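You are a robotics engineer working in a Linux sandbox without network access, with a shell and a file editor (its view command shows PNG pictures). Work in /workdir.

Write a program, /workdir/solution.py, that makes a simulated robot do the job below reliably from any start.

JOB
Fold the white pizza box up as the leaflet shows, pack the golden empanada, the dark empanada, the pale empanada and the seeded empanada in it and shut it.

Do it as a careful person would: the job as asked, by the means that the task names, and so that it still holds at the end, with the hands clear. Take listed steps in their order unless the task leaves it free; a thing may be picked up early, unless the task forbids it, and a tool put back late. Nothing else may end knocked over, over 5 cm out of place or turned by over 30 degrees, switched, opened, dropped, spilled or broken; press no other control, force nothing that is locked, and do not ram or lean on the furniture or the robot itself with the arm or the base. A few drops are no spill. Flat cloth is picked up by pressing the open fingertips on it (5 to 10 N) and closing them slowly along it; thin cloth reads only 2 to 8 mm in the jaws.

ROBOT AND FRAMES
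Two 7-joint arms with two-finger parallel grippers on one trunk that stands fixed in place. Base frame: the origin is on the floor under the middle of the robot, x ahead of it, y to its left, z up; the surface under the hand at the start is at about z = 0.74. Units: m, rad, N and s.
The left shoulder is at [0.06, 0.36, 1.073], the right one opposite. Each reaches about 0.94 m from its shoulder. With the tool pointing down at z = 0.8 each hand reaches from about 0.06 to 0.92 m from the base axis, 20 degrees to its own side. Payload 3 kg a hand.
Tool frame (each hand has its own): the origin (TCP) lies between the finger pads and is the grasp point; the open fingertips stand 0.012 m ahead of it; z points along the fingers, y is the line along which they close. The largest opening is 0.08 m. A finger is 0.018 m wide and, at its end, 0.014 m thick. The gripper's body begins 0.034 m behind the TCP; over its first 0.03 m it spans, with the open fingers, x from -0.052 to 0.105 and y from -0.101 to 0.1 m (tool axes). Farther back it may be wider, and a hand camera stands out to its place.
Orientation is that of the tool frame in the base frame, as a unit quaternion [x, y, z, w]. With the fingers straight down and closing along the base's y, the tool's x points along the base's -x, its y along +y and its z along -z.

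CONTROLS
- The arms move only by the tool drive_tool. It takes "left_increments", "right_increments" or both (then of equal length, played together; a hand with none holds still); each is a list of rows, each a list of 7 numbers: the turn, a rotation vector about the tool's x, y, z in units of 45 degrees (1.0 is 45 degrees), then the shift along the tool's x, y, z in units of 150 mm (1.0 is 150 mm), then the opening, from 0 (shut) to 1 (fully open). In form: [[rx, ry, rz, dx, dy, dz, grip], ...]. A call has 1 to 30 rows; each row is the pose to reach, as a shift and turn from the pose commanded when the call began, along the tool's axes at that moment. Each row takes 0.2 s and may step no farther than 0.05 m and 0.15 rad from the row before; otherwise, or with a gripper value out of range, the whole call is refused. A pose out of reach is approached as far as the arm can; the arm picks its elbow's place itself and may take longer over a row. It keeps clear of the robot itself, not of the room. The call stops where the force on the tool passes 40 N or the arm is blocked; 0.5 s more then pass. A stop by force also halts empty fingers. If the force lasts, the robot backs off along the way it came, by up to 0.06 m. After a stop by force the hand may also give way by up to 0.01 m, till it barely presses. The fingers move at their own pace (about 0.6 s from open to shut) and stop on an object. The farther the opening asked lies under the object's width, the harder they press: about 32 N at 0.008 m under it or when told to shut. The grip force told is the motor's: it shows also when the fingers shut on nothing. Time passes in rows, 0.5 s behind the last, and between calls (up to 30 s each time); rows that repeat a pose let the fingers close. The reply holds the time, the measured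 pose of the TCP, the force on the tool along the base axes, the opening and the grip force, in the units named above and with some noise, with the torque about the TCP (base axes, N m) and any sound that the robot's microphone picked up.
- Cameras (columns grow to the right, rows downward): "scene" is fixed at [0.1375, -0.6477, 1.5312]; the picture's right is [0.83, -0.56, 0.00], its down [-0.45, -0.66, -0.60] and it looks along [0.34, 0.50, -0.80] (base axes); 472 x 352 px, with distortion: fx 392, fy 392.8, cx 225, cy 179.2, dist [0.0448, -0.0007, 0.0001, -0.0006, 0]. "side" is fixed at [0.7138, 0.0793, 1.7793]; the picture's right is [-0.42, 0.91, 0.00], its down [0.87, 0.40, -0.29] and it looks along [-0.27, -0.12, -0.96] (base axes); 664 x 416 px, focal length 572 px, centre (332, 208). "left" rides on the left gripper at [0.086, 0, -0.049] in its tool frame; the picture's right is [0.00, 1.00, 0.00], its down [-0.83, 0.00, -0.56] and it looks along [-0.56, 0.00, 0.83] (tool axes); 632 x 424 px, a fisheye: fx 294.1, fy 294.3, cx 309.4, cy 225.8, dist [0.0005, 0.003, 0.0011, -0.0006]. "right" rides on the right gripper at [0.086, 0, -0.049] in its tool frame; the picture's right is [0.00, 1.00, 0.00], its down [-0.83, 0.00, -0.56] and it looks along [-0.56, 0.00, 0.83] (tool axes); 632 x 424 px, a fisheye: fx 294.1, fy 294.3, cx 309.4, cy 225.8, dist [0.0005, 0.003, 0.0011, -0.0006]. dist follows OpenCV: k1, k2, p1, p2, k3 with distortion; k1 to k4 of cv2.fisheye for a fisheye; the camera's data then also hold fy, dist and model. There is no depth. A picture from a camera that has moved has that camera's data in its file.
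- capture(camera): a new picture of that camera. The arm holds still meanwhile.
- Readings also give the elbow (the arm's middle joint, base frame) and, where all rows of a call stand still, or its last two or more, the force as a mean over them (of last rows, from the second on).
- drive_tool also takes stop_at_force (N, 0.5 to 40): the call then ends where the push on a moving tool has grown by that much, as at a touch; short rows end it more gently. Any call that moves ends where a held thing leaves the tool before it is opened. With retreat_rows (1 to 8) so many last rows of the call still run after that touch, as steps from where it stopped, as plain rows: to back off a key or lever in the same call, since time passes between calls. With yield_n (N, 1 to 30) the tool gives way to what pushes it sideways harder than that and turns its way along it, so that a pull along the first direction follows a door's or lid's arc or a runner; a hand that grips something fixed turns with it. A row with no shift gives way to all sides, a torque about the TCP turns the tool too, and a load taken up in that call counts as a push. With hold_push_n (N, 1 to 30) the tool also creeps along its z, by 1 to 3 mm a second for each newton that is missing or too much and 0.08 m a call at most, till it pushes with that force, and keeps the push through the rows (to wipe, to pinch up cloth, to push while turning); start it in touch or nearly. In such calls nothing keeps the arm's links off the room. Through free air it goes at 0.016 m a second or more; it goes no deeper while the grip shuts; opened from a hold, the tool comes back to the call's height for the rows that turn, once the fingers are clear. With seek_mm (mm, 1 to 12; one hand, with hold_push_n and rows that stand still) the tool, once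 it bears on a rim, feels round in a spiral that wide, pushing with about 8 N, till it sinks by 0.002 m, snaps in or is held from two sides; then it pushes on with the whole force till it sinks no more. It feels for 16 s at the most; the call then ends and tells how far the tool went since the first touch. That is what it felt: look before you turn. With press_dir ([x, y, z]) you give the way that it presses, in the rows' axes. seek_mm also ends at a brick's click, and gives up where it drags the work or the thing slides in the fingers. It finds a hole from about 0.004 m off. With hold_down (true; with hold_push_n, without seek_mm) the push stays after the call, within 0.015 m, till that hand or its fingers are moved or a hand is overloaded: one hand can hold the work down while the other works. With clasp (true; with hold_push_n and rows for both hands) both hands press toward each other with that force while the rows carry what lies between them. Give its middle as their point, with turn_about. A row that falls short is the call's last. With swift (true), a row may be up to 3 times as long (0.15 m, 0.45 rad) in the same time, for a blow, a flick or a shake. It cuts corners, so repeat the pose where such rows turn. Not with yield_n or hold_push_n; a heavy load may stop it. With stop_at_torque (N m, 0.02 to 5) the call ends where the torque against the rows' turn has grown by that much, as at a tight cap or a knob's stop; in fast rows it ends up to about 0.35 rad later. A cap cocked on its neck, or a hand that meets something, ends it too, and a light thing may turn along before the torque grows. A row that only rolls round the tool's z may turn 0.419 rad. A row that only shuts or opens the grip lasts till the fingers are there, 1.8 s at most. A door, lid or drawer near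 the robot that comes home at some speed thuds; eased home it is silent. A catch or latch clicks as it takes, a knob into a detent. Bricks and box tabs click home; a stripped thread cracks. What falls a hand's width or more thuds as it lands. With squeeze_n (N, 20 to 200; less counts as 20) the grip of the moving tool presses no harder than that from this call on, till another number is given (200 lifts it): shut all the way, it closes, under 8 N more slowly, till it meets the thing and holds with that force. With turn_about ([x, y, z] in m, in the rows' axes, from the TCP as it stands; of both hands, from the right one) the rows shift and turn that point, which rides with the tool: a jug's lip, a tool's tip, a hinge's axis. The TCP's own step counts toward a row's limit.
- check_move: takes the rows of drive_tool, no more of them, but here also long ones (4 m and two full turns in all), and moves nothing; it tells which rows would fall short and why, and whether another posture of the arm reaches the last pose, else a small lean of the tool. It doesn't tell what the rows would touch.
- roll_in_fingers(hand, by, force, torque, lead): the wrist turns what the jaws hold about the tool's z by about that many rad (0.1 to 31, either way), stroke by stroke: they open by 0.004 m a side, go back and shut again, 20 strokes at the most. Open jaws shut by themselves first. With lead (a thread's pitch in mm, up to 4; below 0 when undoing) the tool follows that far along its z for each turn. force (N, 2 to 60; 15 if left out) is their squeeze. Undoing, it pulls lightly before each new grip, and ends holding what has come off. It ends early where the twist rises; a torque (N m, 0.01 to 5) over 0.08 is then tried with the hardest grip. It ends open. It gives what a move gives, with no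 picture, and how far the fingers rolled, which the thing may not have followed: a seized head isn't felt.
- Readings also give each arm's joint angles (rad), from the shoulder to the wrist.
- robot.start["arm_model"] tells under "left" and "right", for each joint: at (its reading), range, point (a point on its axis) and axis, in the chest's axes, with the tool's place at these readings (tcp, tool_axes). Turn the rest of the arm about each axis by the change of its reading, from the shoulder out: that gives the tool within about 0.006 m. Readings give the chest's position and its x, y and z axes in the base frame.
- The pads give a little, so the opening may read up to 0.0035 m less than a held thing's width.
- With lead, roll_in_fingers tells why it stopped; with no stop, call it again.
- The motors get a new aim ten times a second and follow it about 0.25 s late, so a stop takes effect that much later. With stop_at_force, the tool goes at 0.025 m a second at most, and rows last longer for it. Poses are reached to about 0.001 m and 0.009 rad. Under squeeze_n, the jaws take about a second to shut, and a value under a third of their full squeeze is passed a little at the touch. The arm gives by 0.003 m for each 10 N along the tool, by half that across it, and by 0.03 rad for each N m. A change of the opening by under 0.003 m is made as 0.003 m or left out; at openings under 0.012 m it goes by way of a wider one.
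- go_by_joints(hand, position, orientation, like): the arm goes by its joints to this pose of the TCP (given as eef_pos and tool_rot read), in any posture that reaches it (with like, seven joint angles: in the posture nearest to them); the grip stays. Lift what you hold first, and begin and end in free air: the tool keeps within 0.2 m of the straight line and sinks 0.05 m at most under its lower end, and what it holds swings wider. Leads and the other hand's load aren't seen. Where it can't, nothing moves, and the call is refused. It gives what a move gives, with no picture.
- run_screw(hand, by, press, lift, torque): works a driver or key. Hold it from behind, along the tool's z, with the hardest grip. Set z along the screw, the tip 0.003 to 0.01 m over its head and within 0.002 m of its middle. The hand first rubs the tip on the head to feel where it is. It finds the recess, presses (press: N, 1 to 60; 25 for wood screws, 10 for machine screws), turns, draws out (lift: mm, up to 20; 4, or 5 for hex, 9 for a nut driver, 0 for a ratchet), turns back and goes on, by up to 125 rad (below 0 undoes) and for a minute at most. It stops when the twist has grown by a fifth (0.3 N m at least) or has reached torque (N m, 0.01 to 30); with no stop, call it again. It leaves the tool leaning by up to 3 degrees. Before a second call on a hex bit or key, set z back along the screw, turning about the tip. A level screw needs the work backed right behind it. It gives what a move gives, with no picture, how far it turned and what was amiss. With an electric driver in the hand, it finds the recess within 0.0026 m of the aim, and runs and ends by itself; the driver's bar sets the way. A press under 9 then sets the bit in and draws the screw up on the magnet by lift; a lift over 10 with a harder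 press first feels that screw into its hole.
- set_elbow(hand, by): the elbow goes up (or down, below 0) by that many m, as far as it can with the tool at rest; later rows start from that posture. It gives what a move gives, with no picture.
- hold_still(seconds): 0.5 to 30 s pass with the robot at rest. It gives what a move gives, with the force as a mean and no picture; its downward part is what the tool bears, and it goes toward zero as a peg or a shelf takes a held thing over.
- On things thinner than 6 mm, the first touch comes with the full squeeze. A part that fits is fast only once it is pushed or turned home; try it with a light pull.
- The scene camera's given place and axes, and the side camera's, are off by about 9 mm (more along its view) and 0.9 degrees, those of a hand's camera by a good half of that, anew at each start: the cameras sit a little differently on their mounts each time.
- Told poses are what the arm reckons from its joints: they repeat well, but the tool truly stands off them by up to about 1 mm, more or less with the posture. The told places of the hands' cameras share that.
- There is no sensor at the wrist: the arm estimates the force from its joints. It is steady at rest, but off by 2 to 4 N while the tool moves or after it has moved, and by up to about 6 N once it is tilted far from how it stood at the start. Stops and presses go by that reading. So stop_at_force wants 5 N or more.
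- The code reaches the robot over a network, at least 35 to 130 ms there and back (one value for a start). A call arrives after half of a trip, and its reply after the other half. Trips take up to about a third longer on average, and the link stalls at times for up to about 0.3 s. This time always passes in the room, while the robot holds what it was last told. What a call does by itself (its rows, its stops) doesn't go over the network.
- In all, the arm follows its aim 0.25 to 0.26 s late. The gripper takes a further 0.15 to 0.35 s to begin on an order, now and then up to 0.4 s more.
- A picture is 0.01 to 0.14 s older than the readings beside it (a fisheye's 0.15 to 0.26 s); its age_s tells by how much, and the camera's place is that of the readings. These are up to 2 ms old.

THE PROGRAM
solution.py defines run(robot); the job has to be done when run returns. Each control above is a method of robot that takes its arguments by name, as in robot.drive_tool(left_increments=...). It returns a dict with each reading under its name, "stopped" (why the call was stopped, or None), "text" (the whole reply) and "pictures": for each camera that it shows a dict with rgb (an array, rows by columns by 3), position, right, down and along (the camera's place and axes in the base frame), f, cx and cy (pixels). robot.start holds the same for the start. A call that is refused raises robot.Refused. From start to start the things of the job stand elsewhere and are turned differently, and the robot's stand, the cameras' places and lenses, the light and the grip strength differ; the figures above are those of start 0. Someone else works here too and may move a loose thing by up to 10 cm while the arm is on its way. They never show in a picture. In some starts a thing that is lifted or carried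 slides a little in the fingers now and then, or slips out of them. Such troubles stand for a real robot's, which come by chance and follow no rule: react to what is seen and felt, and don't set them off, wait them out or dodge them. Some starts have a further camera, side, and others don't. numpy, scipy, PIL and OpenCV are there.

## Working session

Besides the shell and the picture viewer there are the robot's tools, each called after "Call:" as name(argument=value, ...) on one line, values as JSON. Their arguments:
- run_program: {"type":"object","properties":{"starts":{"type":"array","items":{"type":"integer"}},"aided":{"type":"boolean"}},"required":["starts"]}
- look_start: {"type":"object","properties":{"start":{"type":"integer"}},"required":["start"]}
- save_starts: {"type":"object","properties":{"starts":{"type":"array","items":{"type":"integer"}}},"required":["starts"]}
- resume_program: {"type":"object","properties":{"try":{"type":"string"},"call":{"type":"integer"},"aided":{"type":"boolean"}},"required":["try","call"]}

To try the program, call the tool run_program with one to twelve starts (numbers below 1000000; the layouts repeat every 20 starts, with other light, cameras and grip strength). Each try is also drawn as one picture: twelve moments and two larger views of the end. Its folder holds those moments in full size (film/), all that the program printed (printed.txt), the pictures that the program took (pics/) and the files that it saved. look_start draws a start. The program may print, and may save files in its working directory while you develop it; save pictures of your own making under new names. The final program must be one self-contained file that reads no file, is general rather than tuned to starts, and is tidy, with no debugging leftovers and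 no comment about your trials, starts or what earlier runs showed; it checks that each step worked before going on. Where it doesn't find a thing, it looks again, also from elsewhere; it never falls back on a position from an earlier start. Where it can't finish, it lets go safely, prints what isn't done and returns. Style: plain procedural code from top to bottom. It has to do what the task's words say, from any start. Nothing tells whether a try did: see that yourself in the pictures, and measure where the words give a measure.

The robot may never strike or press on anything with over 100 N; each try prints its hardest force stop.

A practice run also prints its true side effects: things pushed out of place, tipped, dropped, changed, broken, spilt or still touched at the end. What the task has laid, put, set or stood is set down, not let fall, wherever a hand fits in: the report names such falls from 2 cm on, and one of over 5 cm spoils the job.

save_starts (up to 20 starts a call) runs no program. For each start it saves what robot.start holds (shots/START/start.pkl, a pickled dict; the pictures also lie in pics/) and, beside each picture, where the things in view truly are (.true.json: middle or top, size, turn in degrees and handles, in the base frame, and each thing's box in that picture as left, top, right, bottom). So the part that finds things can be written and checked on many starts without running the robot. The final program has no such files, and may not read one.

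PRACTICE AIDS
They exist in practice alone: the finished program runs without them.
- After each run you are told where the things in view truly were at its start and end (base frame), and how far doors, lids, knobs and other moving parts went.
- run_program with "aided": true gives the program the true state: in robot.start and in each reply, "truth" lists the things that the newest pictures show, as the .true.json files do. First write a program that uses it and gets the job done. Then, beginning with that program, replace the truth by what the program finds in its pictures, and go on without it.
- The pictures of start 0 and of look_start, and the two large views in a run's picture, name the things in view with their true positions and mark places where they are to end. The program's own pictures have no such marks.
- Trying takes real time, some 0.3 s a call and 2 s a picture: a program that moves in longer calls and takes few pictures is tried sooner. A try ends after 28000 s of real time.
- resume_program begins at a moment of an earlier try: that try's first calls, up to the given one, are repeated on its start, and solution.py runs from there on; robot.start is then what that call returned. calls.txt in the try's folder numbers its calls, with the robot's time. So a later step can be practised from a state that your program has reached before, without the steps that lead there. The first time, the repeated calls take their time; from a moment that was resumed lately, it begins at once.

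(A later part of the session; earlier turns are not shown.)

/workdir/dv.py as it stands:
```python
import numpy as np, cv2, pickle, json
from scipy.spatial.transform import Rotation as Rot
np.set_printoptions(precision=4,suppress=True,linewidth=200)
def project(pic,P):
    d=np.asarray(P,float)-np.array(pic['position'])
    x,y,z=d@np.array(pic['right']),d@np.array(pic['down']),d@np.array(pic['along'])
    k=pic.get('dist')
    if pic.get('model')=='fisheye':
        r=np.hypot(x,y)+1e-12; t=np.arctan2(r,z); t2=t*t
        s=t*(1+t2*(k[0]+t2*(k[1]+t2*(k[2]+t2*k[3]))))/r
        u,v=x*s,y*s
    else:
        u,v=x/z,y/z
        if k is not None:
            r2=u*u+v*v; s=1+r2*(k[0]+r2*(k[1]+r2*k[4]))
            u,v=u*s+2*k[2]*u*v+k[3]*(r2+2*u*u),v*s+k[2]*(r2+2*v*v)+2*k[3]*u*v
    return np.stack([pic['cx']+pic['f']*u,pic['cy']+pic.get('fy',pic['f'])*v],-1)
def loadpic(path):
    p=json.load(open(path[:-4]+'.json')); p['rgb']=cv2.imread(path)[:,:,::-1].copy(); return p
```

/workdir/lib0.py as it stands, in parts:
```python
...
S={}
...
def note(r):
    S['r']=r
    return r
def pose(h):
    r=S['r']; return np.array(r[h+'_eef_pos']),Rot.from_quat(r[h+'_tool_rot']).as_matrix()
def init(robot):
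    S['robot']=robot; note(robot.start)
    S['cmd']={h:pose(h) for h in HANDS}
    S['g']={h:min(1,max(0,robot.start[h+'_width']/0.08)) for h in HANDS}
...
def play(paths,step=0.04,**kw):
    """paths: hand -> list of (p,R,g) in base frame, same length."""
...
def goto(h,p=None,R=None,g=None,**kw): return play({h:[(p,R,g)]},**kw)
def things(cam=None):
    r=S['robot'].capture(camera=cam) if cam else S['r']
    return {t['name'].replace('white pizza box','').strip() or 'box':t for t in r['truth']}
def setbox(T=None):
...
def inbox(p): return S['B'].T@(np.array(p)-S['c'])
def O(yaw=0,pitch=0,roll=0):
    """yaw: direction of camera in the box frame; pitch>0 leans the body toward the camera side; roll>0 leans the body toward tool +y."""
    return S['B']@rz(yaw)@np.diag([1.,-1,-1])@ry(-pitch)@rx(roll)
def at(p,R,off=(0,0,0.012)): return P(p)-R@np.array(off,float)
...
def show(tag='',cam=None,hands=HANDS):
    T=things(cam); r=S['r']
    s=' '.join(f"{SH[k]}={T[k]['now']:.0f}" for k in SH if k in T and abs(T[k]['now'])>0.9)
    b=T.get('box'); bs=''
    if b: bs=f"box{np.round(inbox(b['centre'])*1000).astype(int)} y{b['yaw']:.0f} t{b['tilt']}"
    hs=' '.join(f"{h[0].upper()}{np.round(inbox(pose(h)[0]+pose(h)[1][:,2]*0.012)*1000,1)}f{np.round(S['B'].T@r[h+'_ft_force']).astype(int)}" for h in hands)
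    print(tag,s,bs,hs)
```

```bash
cd /workdir
cat > exp.py <<'EOF'
def settle(h,p,R,off,tol=0.0002):
    goto(h,at(p,R,off),R,step=0.004)
    for k in range(3):
        e=at(p,R,off)+R@np.array(off)-(pose(h)[0]+pose(h)[1]@np.array(off))
        if abs(e[2])<tol: break
        goto(h,S['cmd'][h][0]+[0,0,e[2]])
    return inbox(pose(h)[0]+pose(h)[1]@np.array(off))*1000
def tip(h,off): return np.round(inbox(pose(h)[0]+pose(h)[1]@np.array(off))*1000,1)
def run(robot):
    init(robot)
    setbox(things('scene')); print(S['c'],S['B'][:,0])
    Lh=('left',)
    y=-0.02
    R=O(-90,0,2);off=(0,0.054,0.012); RH=O(-90,-40); oh=(-0.009,0,0.012)
    play({'left':[(at((0.17,y,0.15),R,off),R,1)],'right':[(at((-0.03,y,0.15),RH,oh),RH,0.6)]})
    goto('right',at((-0.03,y,0.006),RH,oh))
    goto('right',at((-0.03,y,-0.005),RH,oh),step=0.002)
    show('hold')
    for amax,pre,st in ((8,0.004,4),(16,0.004,4),(28,0.004,4),(45,0.004,5)):
        setbox()
        t0=np.radians(things()['right side']['now']); xe=0.1015+0.051*np.cos(t0)
        goto('left',at((xe+0.003,y,0.008),R,off))
        print(settle('left',(xe+0.003,y,0.0006),R,off))
        p=S['cmd']['left'][0]+S['B']@[-0.003-pre,0,0]
        goto('left',p,step=0.002); show('press'); print(tip('left',off))
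        path=[(p+S['B']@np.array([-0.051*(np.cos(t0)-np.cos(t)),0,0.051*(np.sin(t)-np.sin(t0))]),None,None) for t in np.linspace(t0,np.radians(amax),int(amax/st)+1)[1:]]
        play({'left':path}); show(amax); print(tip('left',off))
        goto('left',S['cmd']['left'][0]+S['B']@[0.03,0,0]); show('rel',hands=())
        if things()['right side']['now']>12: break
EOF
cat lib0.py exp.py > solution.py
```

```text
(no output)
```

Call:
run_program(starts=[18], aided=true)

```text
start 18: the program ran to its end; ended at 32 s after 26 calls; force stops 0; side effects: empanada box is still touched; picture: runs/016_start18/film.png
truly, at the start (base frame, m): white pizza box middle [0.542, -0.082, 0.741], turned 177.0 degrees; golden empanada middle [0.73, 0.349, 0.767], turned -169.0 degrees; white pizza box inside top [0.542, -0.084, 0.743], turned 177.0 degrees; dark empanada middle [0.708, 0.426, 0.767], turned -162.0 degrees; pale empanada middle [0.613, 0.318, 0.767], turned -160.0 degrees; seeded empanada middle [0.594, 0.396, 0.767], turned -167.0 degrees; serving board middle [0.661, 0.375, 0.747], turned 105.0 degrees; white pizza box left side middle [0.669, -0.088, 0.741], turned to 0.0 degrees (shut 90.0, open 0.0); white pizza box back wall middle [0.537, -0.199, 0.741], turned to -0.0 degrees (shut 90.0, open 0.0); white pizza box left back ear middle [0.663, -0.205, 0.741], turned to 0.0 degrees (shut 90.0, open 0.0); white pizza box front wall middle [0.548, 0.035, 0.741], turned to -0.0 degrees (shut 90.0, open 0.0); white pizza box left front ear middle [0.675, 0.029, 0.741], turned to -0.0 degrees (shut 90.0, open 0.0); white pizza box wall top middle [0.549, 0.064, 0.741], turned to -0.0 degrees (shut 90.0, open 0.0); white pizza box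 right side middle [0.415, -0.076, 0.741], turned to 0.0 degrees (shut 90.0, open 0.0); white pizza box right back ear middle [0.41, -0.192, 0.741], turned to 0.0 degrees (shut 90.0, open 0.0); white pizza box inner wall middle [0.551, 0.092, 0.741], turned to -0.0 degrees (shut 90.0, open 0.0)
truly, at the end (base frame, m): white pizza box middle [0.546, -0.082, 0.741], turned 177.0 degrees; golden empanada middle [0.73, 0.349, 0.767], turned -169.0 degrees; white pizza box inside top [0.546, -0.084, 0.743], turned 177.0 degrees; dark empanada middle [0.708, 0.426, 0.767], turned -162.0 degrees; pale empanada middle [0.613, 0.318, 0.767], turned -160.0 degrees; seeded empanada middle [0.594, 0.396, 0.767], turned -167.0 degrees; white pizza box left side middle [0.673, -0.089, 0.742], turned to 0.0 degrees (shut 90.0, open 0.0); white pizza box right side middle [0.42, -0.075, 0.749], turned to 17.1 degrees (shut 90.0, open 0.0); white pizza box front wall middle [0.552, 0.035, 0.742], turned to 0.0 degrees (shut 90.0, open 0.0); white pizza box wall top middle [0.554, 0.064, 0.742], turned to -0.0 degrees (shut 90.0, open 0.0); white pizza box right front ear middle [0.426, 0.042, 0.749], turned to 0.0 degrees (shut 90.0, open 0.0); white pizza box left front ear middle [0.679, 0.028, 0.742], turned to 0.0 degrees (shut 90.0, open 0.0); white pizza box back wall middle [0.539, -0.199, 0.741], turned to 0.0 degrees (shut 90.0, open 0.0); white pizza box inner wall middle [0.555, 0.092, 0.742], turned to -0.0 degrees (shut 90.0, open 0.0); white pizza box left back ear middle [0.666, -0.205, 0.742], turned to 0.0 degrees (shut 90.0, open 0.0); white pizza box right back ear middle [0.414, -0.192, 0.749], turned to 0.0 degrees (shut 90.0, open 0.0)
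truly, parts that move: white pizza box left side turns from 90 (shut) to 0 (open) degrees: 0 at the start, 0 to 0 on the way, 0 at the end; white pizza box back wall turns from 90 (shut) to 0 (open) degrees: -0 at the start, -0 to -0 on the way, 0 at the end; white pizza box left back ear turns from 90 (shut) to 0 (open) degrees: 0 at the start, 0 to 0 on the way, 0 at the end; white pizza box front wall turns from 90 (shut) to 0 (open) degrees: -0 at the start, -0 to -0 on the way, 0 at the end; white pizza box left front ear turns from 90 (shut) to 0 (open) degrees: -0 at the start, -0 to -0 on the way, 0 at the end; white pizza box wall top turns from 90 (shut) to 0 (open) degrees: -0 at the start, -0 to -0 on the way, -0 at the end; white pizza box right side turns from 90 (shut) to 0 (open) degrees: 0 at the start, 0 to 42.9 on the way, 17.1 at the end; white pizza box right back ear turns from 90 (shut) to 0 (open) degrees: 0 at the start, 0 to 0 on the way, 0 at the end
[ 0.5424 -0.0818  0.74  ] [-0.9988  0.0492  0.    ]
hold  box[0 0 1] y177 t0 L[225.1 -20.1 152.6]f[ 1 -1 -1] R[-30.1 -26.6   8.9]f[ 5  1 21]
[156.762 -20.264   0.623]
press  box[-1  0  1] y177 t0 L[205.2 -19.9   1.9]f[ 5 -1  1] R[-31.  -26.6   8.6]f[ 5  1 22]
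[151.3 -19.6   0.1]
8 RS=6 box[-1  0  1] y177 t0 L[205.  -19.9   8. ]f[ 4  0 -3] R[-31.  -26.6   8.6]f[ 5  1 21]
[151.1 -19.6   6.2]
rel  box[-1  0  1] y177 t0 
[156.7128 -20.0309   0.798 ]
press  box[-1  0  1] y177 t0 L[205.5 -19.8   2.7]f[ 6 -2  2] R[-30.4 -26.7   8.6]f[ 3  1 21]
[151.5 -19.7   0.7]
16 RS=12 box[-2  0  1] y177 t0 L[203.4 -20.4  14.4]f[ 5  0 -3] R[-31.3 -26.6   8.8]f[ 1  0 20]
[149.4 -20.1  12.1]
rel  box[-2  0  1] y177 t0 
[156.0471 -19.3812   0.498 ]
press  box[0 0 1] y177 t0 L[205.7 -19.8   2.7]f[ 7 -1  2] R[-29.6 -26.8   8.8]f[ 1 -1 20]
[151.8 -19.6   0.7]
28 RS=25 box[0 0 1] y177 t0 L[200.3 -20.   24.5]f[ 8  1 -2] R[-29.9 -26.9   8.8]f[ 0 -1 19]
[146.4 -19.7  22.1]
rel RS=6 box[0 0 1] y177 t0 
[156.6606 -20.0899   0.7716]
press RS=6 box[0 0 1] y177 t0 L[205.2 -19.7   3.1]f[7 0 0] R[-29.8 -26.5   8.8]f[ 0 -1 20]
[151.3 -19.6   1.1]
45 RS=43 box[-1  0  1] y177 t0 L[191.4 -20.3  32.2]f[ 8 -2  0] R[-29.9 -26.4   8.8]f[-1 -2 19]
[137.4 -20.2  30. ]
rel RS=17 box[-1  0  1] y177 t0
```

```bash
cd /workdir
cat >> lib0.py <<'EOF'
def settle(h,p,R,off,tol=0.0002):
    goto(h,at(p,R,off),R,step=0.004)
    for k in range(3):
        e=at(p,R,off)+R@np.array(off)-(pose(h)[0]+pose(h)[1]@np.array(off))
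        if abs(e[2])<tol: break
        goto(h,S['cmd'][h][0]+[0,0,e[2]])
def tip(h,off): return np.round(inbox(pose(h)[0]+pose(h)[1]@np.array(off))*1000,1)
def shift(h,d,**kw): return goto(h,S['cmd'][h][0]+S['B']@np.array(d,float),**kw)
def wait(s): return note(S['robot'].hold_still(seconds=s))
EOF
cat > exp.py <<'EOF'
def run(robot):
    init(robot)
    setbox(things('scene'))
    Lh=('left',)
    y=-0.03
    RH=O(-90,-40); oh=(-0.009,0,0.012)
    shift('right',(0,0,0.01))
    goto('right',at((-0.06,0.0,0.01),RH,oh),RH,0.6)
    goto('right',at((-0.06,0.0,-0.005),RH,oh),step=0.003)
    show('hold')
    R=O(0,25); off=(-0.009,0,0.012)
    goto('left',at((0.19,y,0.06),R,off),R,0)
    def arc(t,L=0.036):
        t=np.radians(t); return at((0.1015+L*np.cos(t)+0.0015*np.sin(t),y,0.0015+L*np.sin(t)-0.0015*np.cos(t)),R,off)
    goto('left',at((0.17,y,0.01),R,off))
    goto('left',at((0.145,y,0.01),R,off),step=0.005)
    play({'left':[(arc(t),None,None) for t in (20,30,40)]})
    for a,w in ((60,0),(80,0),(100,0),(100,10),(115,0),(130,0),(145,0),(160,0)):
        R=O(0,25 if a<110 else 10)
        play({'left':[(arc(t),R,None) for t in np.arange(a-40 if a>60 else 40,a+1,10)]})
        if w: wait(w)
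        show(a,hands=Lh)
        play({'left':[(arc(t),R,None) for t in np.arange(a,max(a-71,19),-10)]}); show('  rel',hands=())
        if a in(100,160):
            wait(20); show('  20s',hands=())
EOF
cat lib0.py exp.py > solution.py
```

```text
(no output)
```

Call:
resume_program(try="016_start18", call=26, aided=true)

```text
start 18: the program ran to its end; ended at 146 s after 28 calls; force stops 1, the hardest at 40 N; side effects: empanada box is still touched; picture: runs/017_start18/film.png
truly, at the start (base frame, m): white pizza box middle [0.542, -0.082, 0.741], turned 177.0 degrees; golden empanada middle [0.73, 0.349, 0.767], turned -169.0 degrees; white pizza box inside top [0.542, -0.084, 0.743], turned 177.0 degrees; dark empanada middle [0.708, 0.426, 0.767], turned -162.0 degrees; pale empanada middle [0.613, 0.318, 0.767], turned -160.0 degrees; seeded empanada middle [0.594, 0.396, 0.767], turned -167.0 degrees; serving board middle [0.661, 0.375, 0.747], turned 105.0 degrees; white pizza box left side middle [0.669, -0.088, 0.741], turned to 0.0 degrees (shut 90.0, open 0.0); white pizza box back wall middle [0.537, -0.199, 0.741], turned to -0.0 degrees (shut 90.0, open 0.0); white pizza box left back ear middle [0.663, -0.205, 0.741], turned to 0.0 degrees (shut 90.0, open 0.0); white pizza box front wall middle [0.548, 0.035, 0.741], turned to -0.0 degrees (shut 90.0, open 0.0); white pizza box left front ear middle [0.675, 0.029, 0.741], turned to -0.0 degrees (shut 90.0, open 0.0); white pizza box wall top middle [0.549, 0.064, 0.741], turned to -0.0 degrees (shut 90.0, open 0.0); white pizza box right side middle [0.415, -0.076, 0.741], turned to 0.0 degrees (shut 90.0, open 0.0); white pizza box right back ear middle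 [0.41, -0.192, 0.741], turned to 0.0 degrees (shut 90.0, open 0.0); white pizza box inner wall middle [0.551, 0.092, 0.741], turned to -0.0 degrees (shut 90.0, open 0.0)
truly, at the end (base frame, m): white pizza box middle [0.568, -0.087, 0.741], turned 175.0 degrees; golden empanada middle [0.73, 0.349, 0.767], turned -169.0 degrees; white pizza box inside top [0.567, -0.089, 0.743], turned 175.0 degrees; dark empanada middle [0.708, 0.426, 0.767], turned -162.0 degrees; pale empanada middle [0.613, 0.318, 0.767], turned -160.0 degrees; seeded empanada middle [0.594, 0.396, 0.767], turned -167.0 degrees; white pizza box right side middle [0.443, -0.075, 0.751], turned to 21.1 degrees (shut 90.0, open 0.0); white pizza box left side middle [0.694, -0.098, 0.742], turned to 0.7 degrees (shut 90.0, open 0.0); white pizza box right front ear middle [0.453, 0.042, 0.751], turned to -0.0 degrees (shut 90.0, open 0.0); white pizza box front wall middle [0.578, 0.03, 0.742], turned to 0.0 degrees (shut 90.0, open 0.0); white pizza box back wall middle [0.557, -0.204, 0.741], turned to 0.0 degrees (shut 90.0, open 0.0); white pizza box left front ear middle [0.705, 0.019, 0.742], turned to 0.0 degrees (shut 90.0, open 0.0); white pizza box wall top middle [0.581, 0.059, 0.742], turned to -0.0 degrees (shut 90.0, open 0.0); white pizza box right back ear middle [0.432, -0.192, 0.751], turned to 0.0 degrees (shut 90.0, open 0.0); white pizza box left back ear middle [0.684, -0.215, 0.742], turned to 0.0 degrees (shut 90.0, open 0.0); white pizza box inner wall middle [0.583, 0.087, 0.742], turned to -0.0 degrees (shut 90.0, open 0.0)
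truly, parts that move: white pizza box left side turns from 90 (shut) to 0 (open) degrees: 0 at the start, 0 to 0.8 on the way, 0.7 at the end; white pizza box back wall turns from 90 (shut) to 0 (open) degrees: -0 at the start, -0 to 0.1 on the way, 0 at the end; white pizza box left back ear turns from 90 (shut) to 0 (open) degrees: 0 at the start, 0 to 0 on the way, 0 at the end; white pizza box front wall turns from 90 (shut) to 0 (open) degrees: -0 at the start, -0 to -0 on the way, 0 at the end; white pizza box left front ear turns from 90 (shut) to 0 (open) degrees: -0 at the start, -0 to -0 on the way, 0 at the end; white pizza box wall top turns from 90 (shut) to 0 (open) degrees: -0 at the start, -0 to -0 on the way, -0 at the end; white pizza box right side turns from 90 (shut) to 0 (open) degrees: 0 at the start, 0 to 48.2 on the way, 21.1 at the end; white pizza box right back ear turns from 90 (shut) to 0 (open) degrees: 0 at the start, 0 to 0 on the way, 0 at the end
hold RS=17 box[-1  2  1] y177 t0 L[219.5 -19.2  33. ]f[-1 -1  0] R[-57.7  -6.3   8.6]f[11  1 37]
   ! stopped in row 2 (right hand): the force on the tool passed its limit at 40 N (the readings are from after the stop); the commanded pose is now the measured one
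60 RS=43 box[-12   4   3] y176 t1 L[131.5 -29.1  28.8]f[ 5 -2 -1]
  rel RS=20 box[-11   4   1] y176 t0 
80 RS=48 box[-22   4   2] y175 t0 L[119.5 -29.6  33.6]f[ 4 -1 -2]
  rel RS=21 box[-21   4   1] y175 t0 
100 RS=21 box[-21   4   1] y175 t0 L[106.2 -29.4  35. ]f[ 0 -2  0]
  rel RS=21 box[-21   4   1] y175 t0 
  20s RS=21 box[-21   4   1] y175 t0 
100 RS=21 box[-21   4   1] y175 t0 L[105.9 -29.4  34.6]f[ 0 -1  1]
  rel RS=21 box[-21   4   1] y175 t0 
  20s RS=21 box[-21   4   1] y175 t0 
115 RS=21 box[-21   4   1] y175 t0 L[ 97.9 -29.4  34.1]f[ 0 -1 -1]
  rel RS=21 box[-21   4   1] y175 t0 
130 RS=21 box[-21   4   1] y175 t0 L[ 89.3 -29.4  29.6]f[ 1 -1  0]
  rel RS=21 box[-21   4   1] y175 t0 
145 RS=21 box[-21   4   1] y175 t0 L[ 82.5 -29.5  23.4]f[ 0 -1  0]
  rel RS=21 box[-22   4   1] y175 t0 
160 RS=21 box[-22   4   1] y175 t0 L[ 77.7 -29.5  15.5]f[ 0 -1  0]
  rel RS=21 box[-22   4   1] y175 t0 
  20s RS=21 box[-22   4   1] y175 t0
```

```bash
cd /workdir; cat >> lib0.py <<'EOF'
def sync(h):
    p,R=pose(h)
    if np.linalg.norm(p-S['cmd'][h][0])>0.0016 or Rot.from_matrix(R.T@S['cmd'][h][1]).magnitude()>0.015: S['cmd'][h]=(p,R)
def free(h,p=None,R=None,g=None,**kw):
    r=goto(h,p,R,g,**kw); sync(h); return r
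def hold(h,p,R,off,F=18,g=None,z=0.003):
    free(h,at((p[0],p[1],z+0.004),R,off),R,g)
    f0=S['r'][h+'_ft_force'][2]
    goto(h,at((p[0],p[1],z-0.8*F/2800),R,off),step=0.003)
    for k in range(3):
        e=F-(S['r'][h+'_ft_force'][2]-f0)
        if abs(e)<3: break
        shift(h,(0,0,-e/3500))
def up(h,dz=0.02):
    shift(h,(0,0,dz)); sync(h)
EOF
python3 - <<'EOF'
s=open('exp.py').read()
s=s.replace("""    shift('right',(0,0,0.01))
    goto('right',at((-0.06,0.0,0.01),RH,oh),RH,0.6)
    goto('right',at((-0.06,0.0,-0.005),RH,oh),step=0.003)
""","""    up('right'); sync('left')
    hold('right',(-0.06,0.0),RH,oh,20)
""")
open('exp.py','w').write(s)
EOF
cat lib0.py exp.py > solution.py
```

```text
(no output)
```

Call:
resume_program(try="016_start18", call=26, aided=true)

```text
start 18: the program ran to its end; ended at 145 s after 29 calls; force stops 0; side effects: empanada box is still touched; empanada box right side is still touched; picture: runs/018_start18/film.png
truly, at the start (base frame, m): white pizza box middle [0.542, -0.082, 0.741], turned 177.0 degrees; golden empanada middle [0.73, 0.349, 0.767], turned -169.0 degrees; white pizza box inside top [0.542, -0.084, 0.743], turned 177.0 degrees; dark empanada middle [0.708, 0.426, 0.767], turned -162.0 degrees; pale empanada middle [0.613, 0.318, 0.767], turned -160.0 degrees; seeded empanada middle [0.594, 0.396, 0.767], turned -167.0 degrees; serving board middle [0.661, 0.375, 0.747], turned 105.0 degrees; white pizza box left side middle [0.669, -0.088, 0.741], turned to 0.0 degrees (shut 90.0, open 0.0); white pizza box back wall middle [0.537, -0.199, 0.741], turned to -0.0 degrees (shut 90.0, open 0.0); white pizza box left back ear middle [0.663, -0.205, 0.741], turned to 0.0 degrees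 (shut 90.0, open 0.0); white pizza box front wall middle [0.548, 0.035, 0.741], turned to -0.0 degrees (shut 90.0, open 0.0); white pizza box left front ear middle [0.675, 0.029, 0.741], turned to -0.0 degrees (shut 90.0, open 0.0); white pizza box wall top middle [0.549, 0.064, 0.741], turned to -0.0 degrees (shut 90.0, open 0.0); white pizza box right side middle [0.415, -0.076, 0.741], turned to 0.0 degrees (shut 90.0, open 0.0); white pizza box right back ear middle [0.41, -0.192, 0.741], turned to 0.0 degrees (shut 90.0, open 0.0); white pizza box inner wall middle [0.551, 0.092, 0.741], turned to -0.0 degrees (shut 90.0, open 0.0)
truly, at the end (base frame, m): white pizza box middle [0.549, -0.083, 0.741], turned 177.0 degrees; golden empanada middle [0.73, 0.349, 0.767], turned -169.0 degrees; white pizza box inside top [0.549, -0.084, 0.743], turned 177.0 degrees; dark empanada middle [0.708, 0.426, 0.767], turned -162.0 degrees; pale empanada middle [0.613, 0.318, 0.767], turned -160.0 degrees; seeded empanada middle [0.594, 0.396, 0.767], turned -167.0 degrees; white pizza box right side middle [0.445, -0.076, 0.767], turned to 84.4 degrees (shut 90.0, open 0.0); white pizza box left side middle [0.676, -0.09, 0.742], turned to 0.0 degrees (shut 90.0, open 0.0); white pizza box right front ear middle [0.448, 0.041, 0.766], turned to -8.4 degrees (shut 90.0, open 0.0); white pizza box back wall middle [0.542, -0.2, 0.741], turned to 0.0 degrees (shut 90.0, open 0.0); white pizza box front wall middle [0.556, 0.034, 0.742], turned to 0.0 degrees (shut 90.0, open 0.0); white pizza box left back ear middle [0.669, -0.207, 0.742], turned to 0.0 degrees (shut 90.0, open 0.0); white pizza box left front ear middle [0.683, 0.027, 0.742], turned to 0.0 degrees (shut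 90.0, open 0.0); white pizza box right back ear middle [0.434, -0.192, 0.766], turned to -8.4 degrees (shut 90.0, open 0.0); white pizza box wall top middle [0.558, 0.063, 0.742], turned to -0.0 degrees (shut 90.0, open 0.0); white pizza box inner wall middle [0.56, 0.092, 0.742], turned to -0.0 degrees (shut 90.0, open 0.0)
truly, parts that move: white pizza box left side turns from 90 (shut) to 0 (open) degrees: 0 at the start, 0 to 0 on the way, 0 at the end; white pizza box back wall turns from 90 (shut) to 0 (open) degrees: -0 at the start, -0 to -0 on the way, 0 at the end; white pizza box left back ear turns from 90 (shut) to 0 (open) degrees: 0 at the start, 0 to 0 on the way, 0 at the end; white pizza box front wall turns from 90 (shut) to 0 (open) degrees: -0 at the start, -0 to -0 on the way, 0 at the end; white pizza box left front ear turns from 90 (shut) to 0 (open) degrees: -0 at the start, -0 to -0 on the way, 0 at the end; white pizza box wall top turns from 90 (shut) to 0 (open) degrees: -0 at the start, -0 to -0 on the way, -0 at the end; white pizza box right side turns from 90 (shut) to 0 (open) degrees: 0 at the start, 0 to 143.5 on the way, 84.4 at the end; white pizza box right back ear turns from 90 (shut) to 0 (open) degrees: 0 at the start, -16.9 to 0 on the way, -8.4 at the end
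hold RS=17 box[1 0 1] y177 t0 L[219.2 -19.3  32.9]f[1 0 1] R[-60.3  -6.6   8.7]f[ 6  1 18]
60 RS=56 box[-4  1  1] y177 t0 L[130.  -29.6  28.5]f[ 4 -3  0]
  rel RS=28 box[-4  1  1] y177 t0 
80 RS=70 box[-4  1  1] y177 t0 L[119.  -29.6  32.1]f[ 5 -1 -2]
  rel RS=34 box[-4  1  1] y177 t0 
100 RS=91 box[-4  1  1] y177 t0 L[105.9 -29.9  33.8]f[ 6 -1  1]
  rel RS=44 box[-4  1  1] y177 t0 
  20s RS=44 box[-3  1  1] y177 t0 
100 RS=92 box[-4  1  1] y177 t0 L[105.4 -30.3  33.9]f[ 5 -1  0]
  rel RS=54 box[-4  1  1] y177 t0 
  20s RS=54 box[-3  1  1] y177 t0 
115 RS=108 box[-3  1  1] y177 t0 L[ 97.4 -30.3  34.2]f[4 0 2]
  rel RS=57 box[-3  1  1] y177 t0 
130 RS=123 box[-3  1  1] y177 t0 L[ 88.9 -29.7  30. ]f[ 4 -2  2]
  rel RS=63 box[-3  1  1] y177 t0 
145 RS=136 RF=-2 RB=-2 box[-3  1  1] y177 t0 L[ 82.7 -29.4  25.2]f[ 5 -1  6]
  rel RS=73 RF=-1 RB=-1 box[-3  1  1] y177 t0 
160 RS=144 RF=-17 RB=-17 box[-3  1  1] y177 t0 L[ 79.4 -29.4  21.8]f[13 -6 16]
  rel RS=84 RF=-8 RB=-8 box[-3  1  1] y177 t0 
  20s RS=84 RF=-8 RB=-8 box[-3  1  1] y177 t0
```

```bash
cd /workdir
python3 - <<'EOF'
s=open('exp.py').read()
s=s[:s.index("    for a,w in")]+"""    R=O(0,10)
    for a,w in ((140,0),(140,3),(140,6),(140,12),(140,25),(140,30),(140,30)):
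        play({'left':[(arc(t),R,None) for t in np.arange(50,a+1,10)]})
        if w: wait(w)
        show(f'{a} {w}',hands=Lh)
        play({'left':[(arc(t),R,None) for t in np.arange(a,49,-10)]}); show('  rel',hands=())
    wait(30); show('  30s',hands=()); wait(30); show('  30s',hands=()); wait(30); show('  30s',hands=())
"""
open('exp.py','w').write(s)
EOF
cat lib0.py exp.py > solution.py
```

```text
(no output)
```

Call:
resume_program(try="016_start18", call=26, aided=true)

```text
start 18: the program ran to its end; ended at 281 s after 32 calls; force stops 0; side effects: empanada box is still touched; picture: runs/019_start18/film.png
truly, at the start (base frame, m): white pizza box middle [0.542, -0.082, 0.741], turned 177.0 degrees; golden empanada middle [0.73, 0.349, 0.767], turned -169.0 degrees; white pizza box inside top [0.542, -0.084, 0.743], turned 177.0 degrees; dark empanada middle [0.708, 0.426, 0.767], turned -162.0 degrees; pale empanada middle [0.613, 0.318, 0.767], turned -160.0 degrees; seeded empanada middle [0.594, 0.396, 0.767], turned -167.0 degrees; serving board middle [0.661, 0.375, 0.747], turned 105.0 degrees; white pizza box left side middle [0.669, -0.088, 0.741], turned to 0.0 degrees (shut 90.0, open 0.0); white pizza box back wall middle [0.537, -0.199, 0.741], turned to -0.0 degrees (shut 90.0, open 0.0); white pizza box left back ear middle [0.663, -0.205, 0.741], turned to 0.0 degrees (shut 90.0, open 0.0); white pizza box front wall middle [0.548, 0.035, 0.741], turned to -0.0 degrees (shut 90.0, open 0.0); white pizza box left front ear middle [0.675, 0.029, 0.741], turned to -0.0 degrees (shut 90.0, open 0.0); white pizza box wall top middle [0.549, 0.064, 0.741], turned to -0.0 degrees (shut 90.0, open 0.0); white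 pizza box right side middle [0.415, -0.076, 0.741], turned to 0.0 degrees (shut 90.0, open 0.0); white pizza box right back ear middle [0.41, -0.192, 0.741], turned to 0.0 degrees (shut 90.0, open 0.0); white pizza box inner wall middle [0.551, 0.092, 0.741], turned to -0.0 degrees (shut 90.0, open 0.0)
truly, at the end (base frame, m): white pizza box middle [0.55, -0.082, 0.741], turned 176.0 degrees; golden empanada middle [0.73, 0.349, 0.767], turned -169.0 degrees; white pizza box inside top [0.55, -0.084, 0.743], turned 176.0 degrees; dark empanada middle [0.708, 0.426, 0.767], turned -162.0 degrees; pale empanada middle [0.613, 0.318, 0.767], turned -160.0 degrees; seeded empanada middle [0.594, 0.396, 0.767], turned -167.0 degrees; white pizza box right side middle [0.444, -0.075, 0.767], turned to 79.1 degrees (shut 90.0, open 0.0); white pizza box left side middle [0.677, -0.091, 0.742], turned to 0.0 degrees (shut 90.0, open 0.0); white pizza box right front ear middle [0.452, 0.042, 0.767], turned to 0.0 degrees (shut 90.0, open 0.0); white pizza box back wall middle [0.542, -0.199, 0.741], turned to 0.0 degrees (shut 90.0, open 0.0); white pizza box front wall middle [0.558, 0.035, 0.742], turned to -0.0 degrees (shut 90.0, open 0.0); white pizza box left back ear middle [0.669, -0.207, 0.742], turned to 0.0 degrees (shut 90.0, open 0.0); white pizza box left front ear middle [0.685, 0.027, 0.742], turned to 0.0 degrees (shut 90.0, open 0.0); white pizza box right back ear middle [0.436, -0.192, 0.767], turned to 0.0 degrees (shut 90.0, open 0.0); white pizza box wall top middle [0.56, 0.064, 0.742], turned to 0.0 degrees (shut 90.0, open 0.0); white pizza box inner wall middle [0.562, 0.092, 0.742], turned to -0.0 degrees (shut 90.0, open 0.0)
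truly, parts that move: white pizza box left side turns from 90 (shut) to 0 (open) degrees: 0 at the start, 0 to 0 on the way, 0 at the end; white pizza box back wall turns from 90 (shut) to 0 (open) degrees: -0 at the start, -0 to -0 on the way, 0 at the end; white pizza box left back ear turns from 90 (shut) to 0 (open) degrees: 0 at the start, 0 to 0 on the way, 0 at the end; white pizza box front wall turns from 90 (shut) to 0 (open) degrees: -0 at the start, -0 to -0 on the way, -0 at the end; white pizza box left front ear turns from 90 (shut) to 0 (open) degrees: -0 at the start, -0 to -0 on the way, 0 at the end; white pizza box wall top turns from 90 (shut) to 0 (open) degrees: -0 at the start, -0 to -0 on the way, 0 at the end; white pizza box right side turns from 90 (shut) to 0 (open) degrees: 0 at the start, 0 to 133.1 on the way, 79.1 at the end; white pizza box right back ear turns from 90 (shut) to 0 (open) degrees: 0 at the start, 0 to 0 on the way, 0 at the end
hold RS=17 box[1 0 1] y177 t0 L[219.2 -19.2  32.9]f[0 0 0] R[-60.1  -6.2   8.6]f[ 7  0 19]
140 0 RS=132 box[-5  1  1] y176 t0 L[ 84.3 -29.8  25.3]f[ 3 -1  3]
  rel RS=66 box[-5  1  1] y176 t0 
140 3 RS=132 box[-5  1  1] y176 t0 L[ 83.8 -29.6  25.3]f[4 0 3]
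  rel RS=76 box[-5  1  1] y176 t0 
140 6 RS=132 box[-5  1  1] y176 t0 L[ 83.7 -30.   25.5]f[3 0 4]
  rel RS=78 box[-5  1  1] y176 t0 
140 12 RS=133 box[-5  1  1] y176 t0 L[ 83.4 -30.1  25.4]f[3 0 3]
  rel RS=79 box[-5  1  1] y176 t0 
140 25 RS=133 box[-5  0  1] y176 t0 L[ 82.7 -30.   25.8]f[3 0 3]
  rel RS=79 box[-5  0  1] y176 t0 
140 30 RS=133 box[-5  0  1] y176 t0 L[ 83.  -30.4  25.7]f[ 1 -2  4]
  rel RS=79 box[-5  0  1] y176 t0 
140 30 RS=133 box[-5  0  1] y176 t0 L[ 82.8 -30.2  25.8]f[ 2 -1  5]
  rel RS=79 box[-5  0  1] y176 t0 
  30s RS=79 box[-5  0  1] y176 t0 
  30s RS=79 box[-4  0  1] y176 t0 
  30s RS=79 box[-4  0  1] y176 t0
```

```bash
cd /workdir
python3 -c "
from dv import *
tiles=[]
s=0.004
for k in range(20):
    d=pickle.load(open(f'shots/{k}/start.pkl','rb'))
    X,Y=np.meshgrid(np.arange(1.1,0.0,-s),np.arange(0.7,-0.85,-s),indexing='ij')
    P=np.stack([X,Y,0*X+0.74],-1)
    p=d['pictures']['scene']; uv=project(p,P).astype(np.float32)
    im=cv2.remap(p['rgb'],uv[...,0],uv[...,1],cv2.INTER_LINEAR)
    p=d['pictures']['side']; uv=project(p,P).astype(np.float32)
    im2=cv2.remap(p['rgb'],uv[...,0],uv[...,1],cv2.INTER_LINEAR)
    m=im.sum(-1)==0; im[m]=im2[m]
    im=np.ascontiguousarray(im)
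    for x in (0.2,0.4,0.6,0.8): cv2.line(im,(0,int((1.1-x)/s)),(im.shape[1],int((1.1-x)/s)),(0,0,255),1)
    for y in (-0.4,0,0.4): cv2.line(im,(int((0.7-y)/s),0),(int((0.7-y)/s),im.shape[0]),(0,0,255),1)
    cv2.putText(im,str(k),(5,25),0,0.9,(255,0,0),2)
    tiles.append(im)
W=np.vstack([np.hstack(tiles[i:i+5]) for i in range(0,20,5)])
cv2.imwrite('v/a.png',W[:,:,::-1]); print(W.shape)
"
```

```text
(1100, 1940, 3)
```

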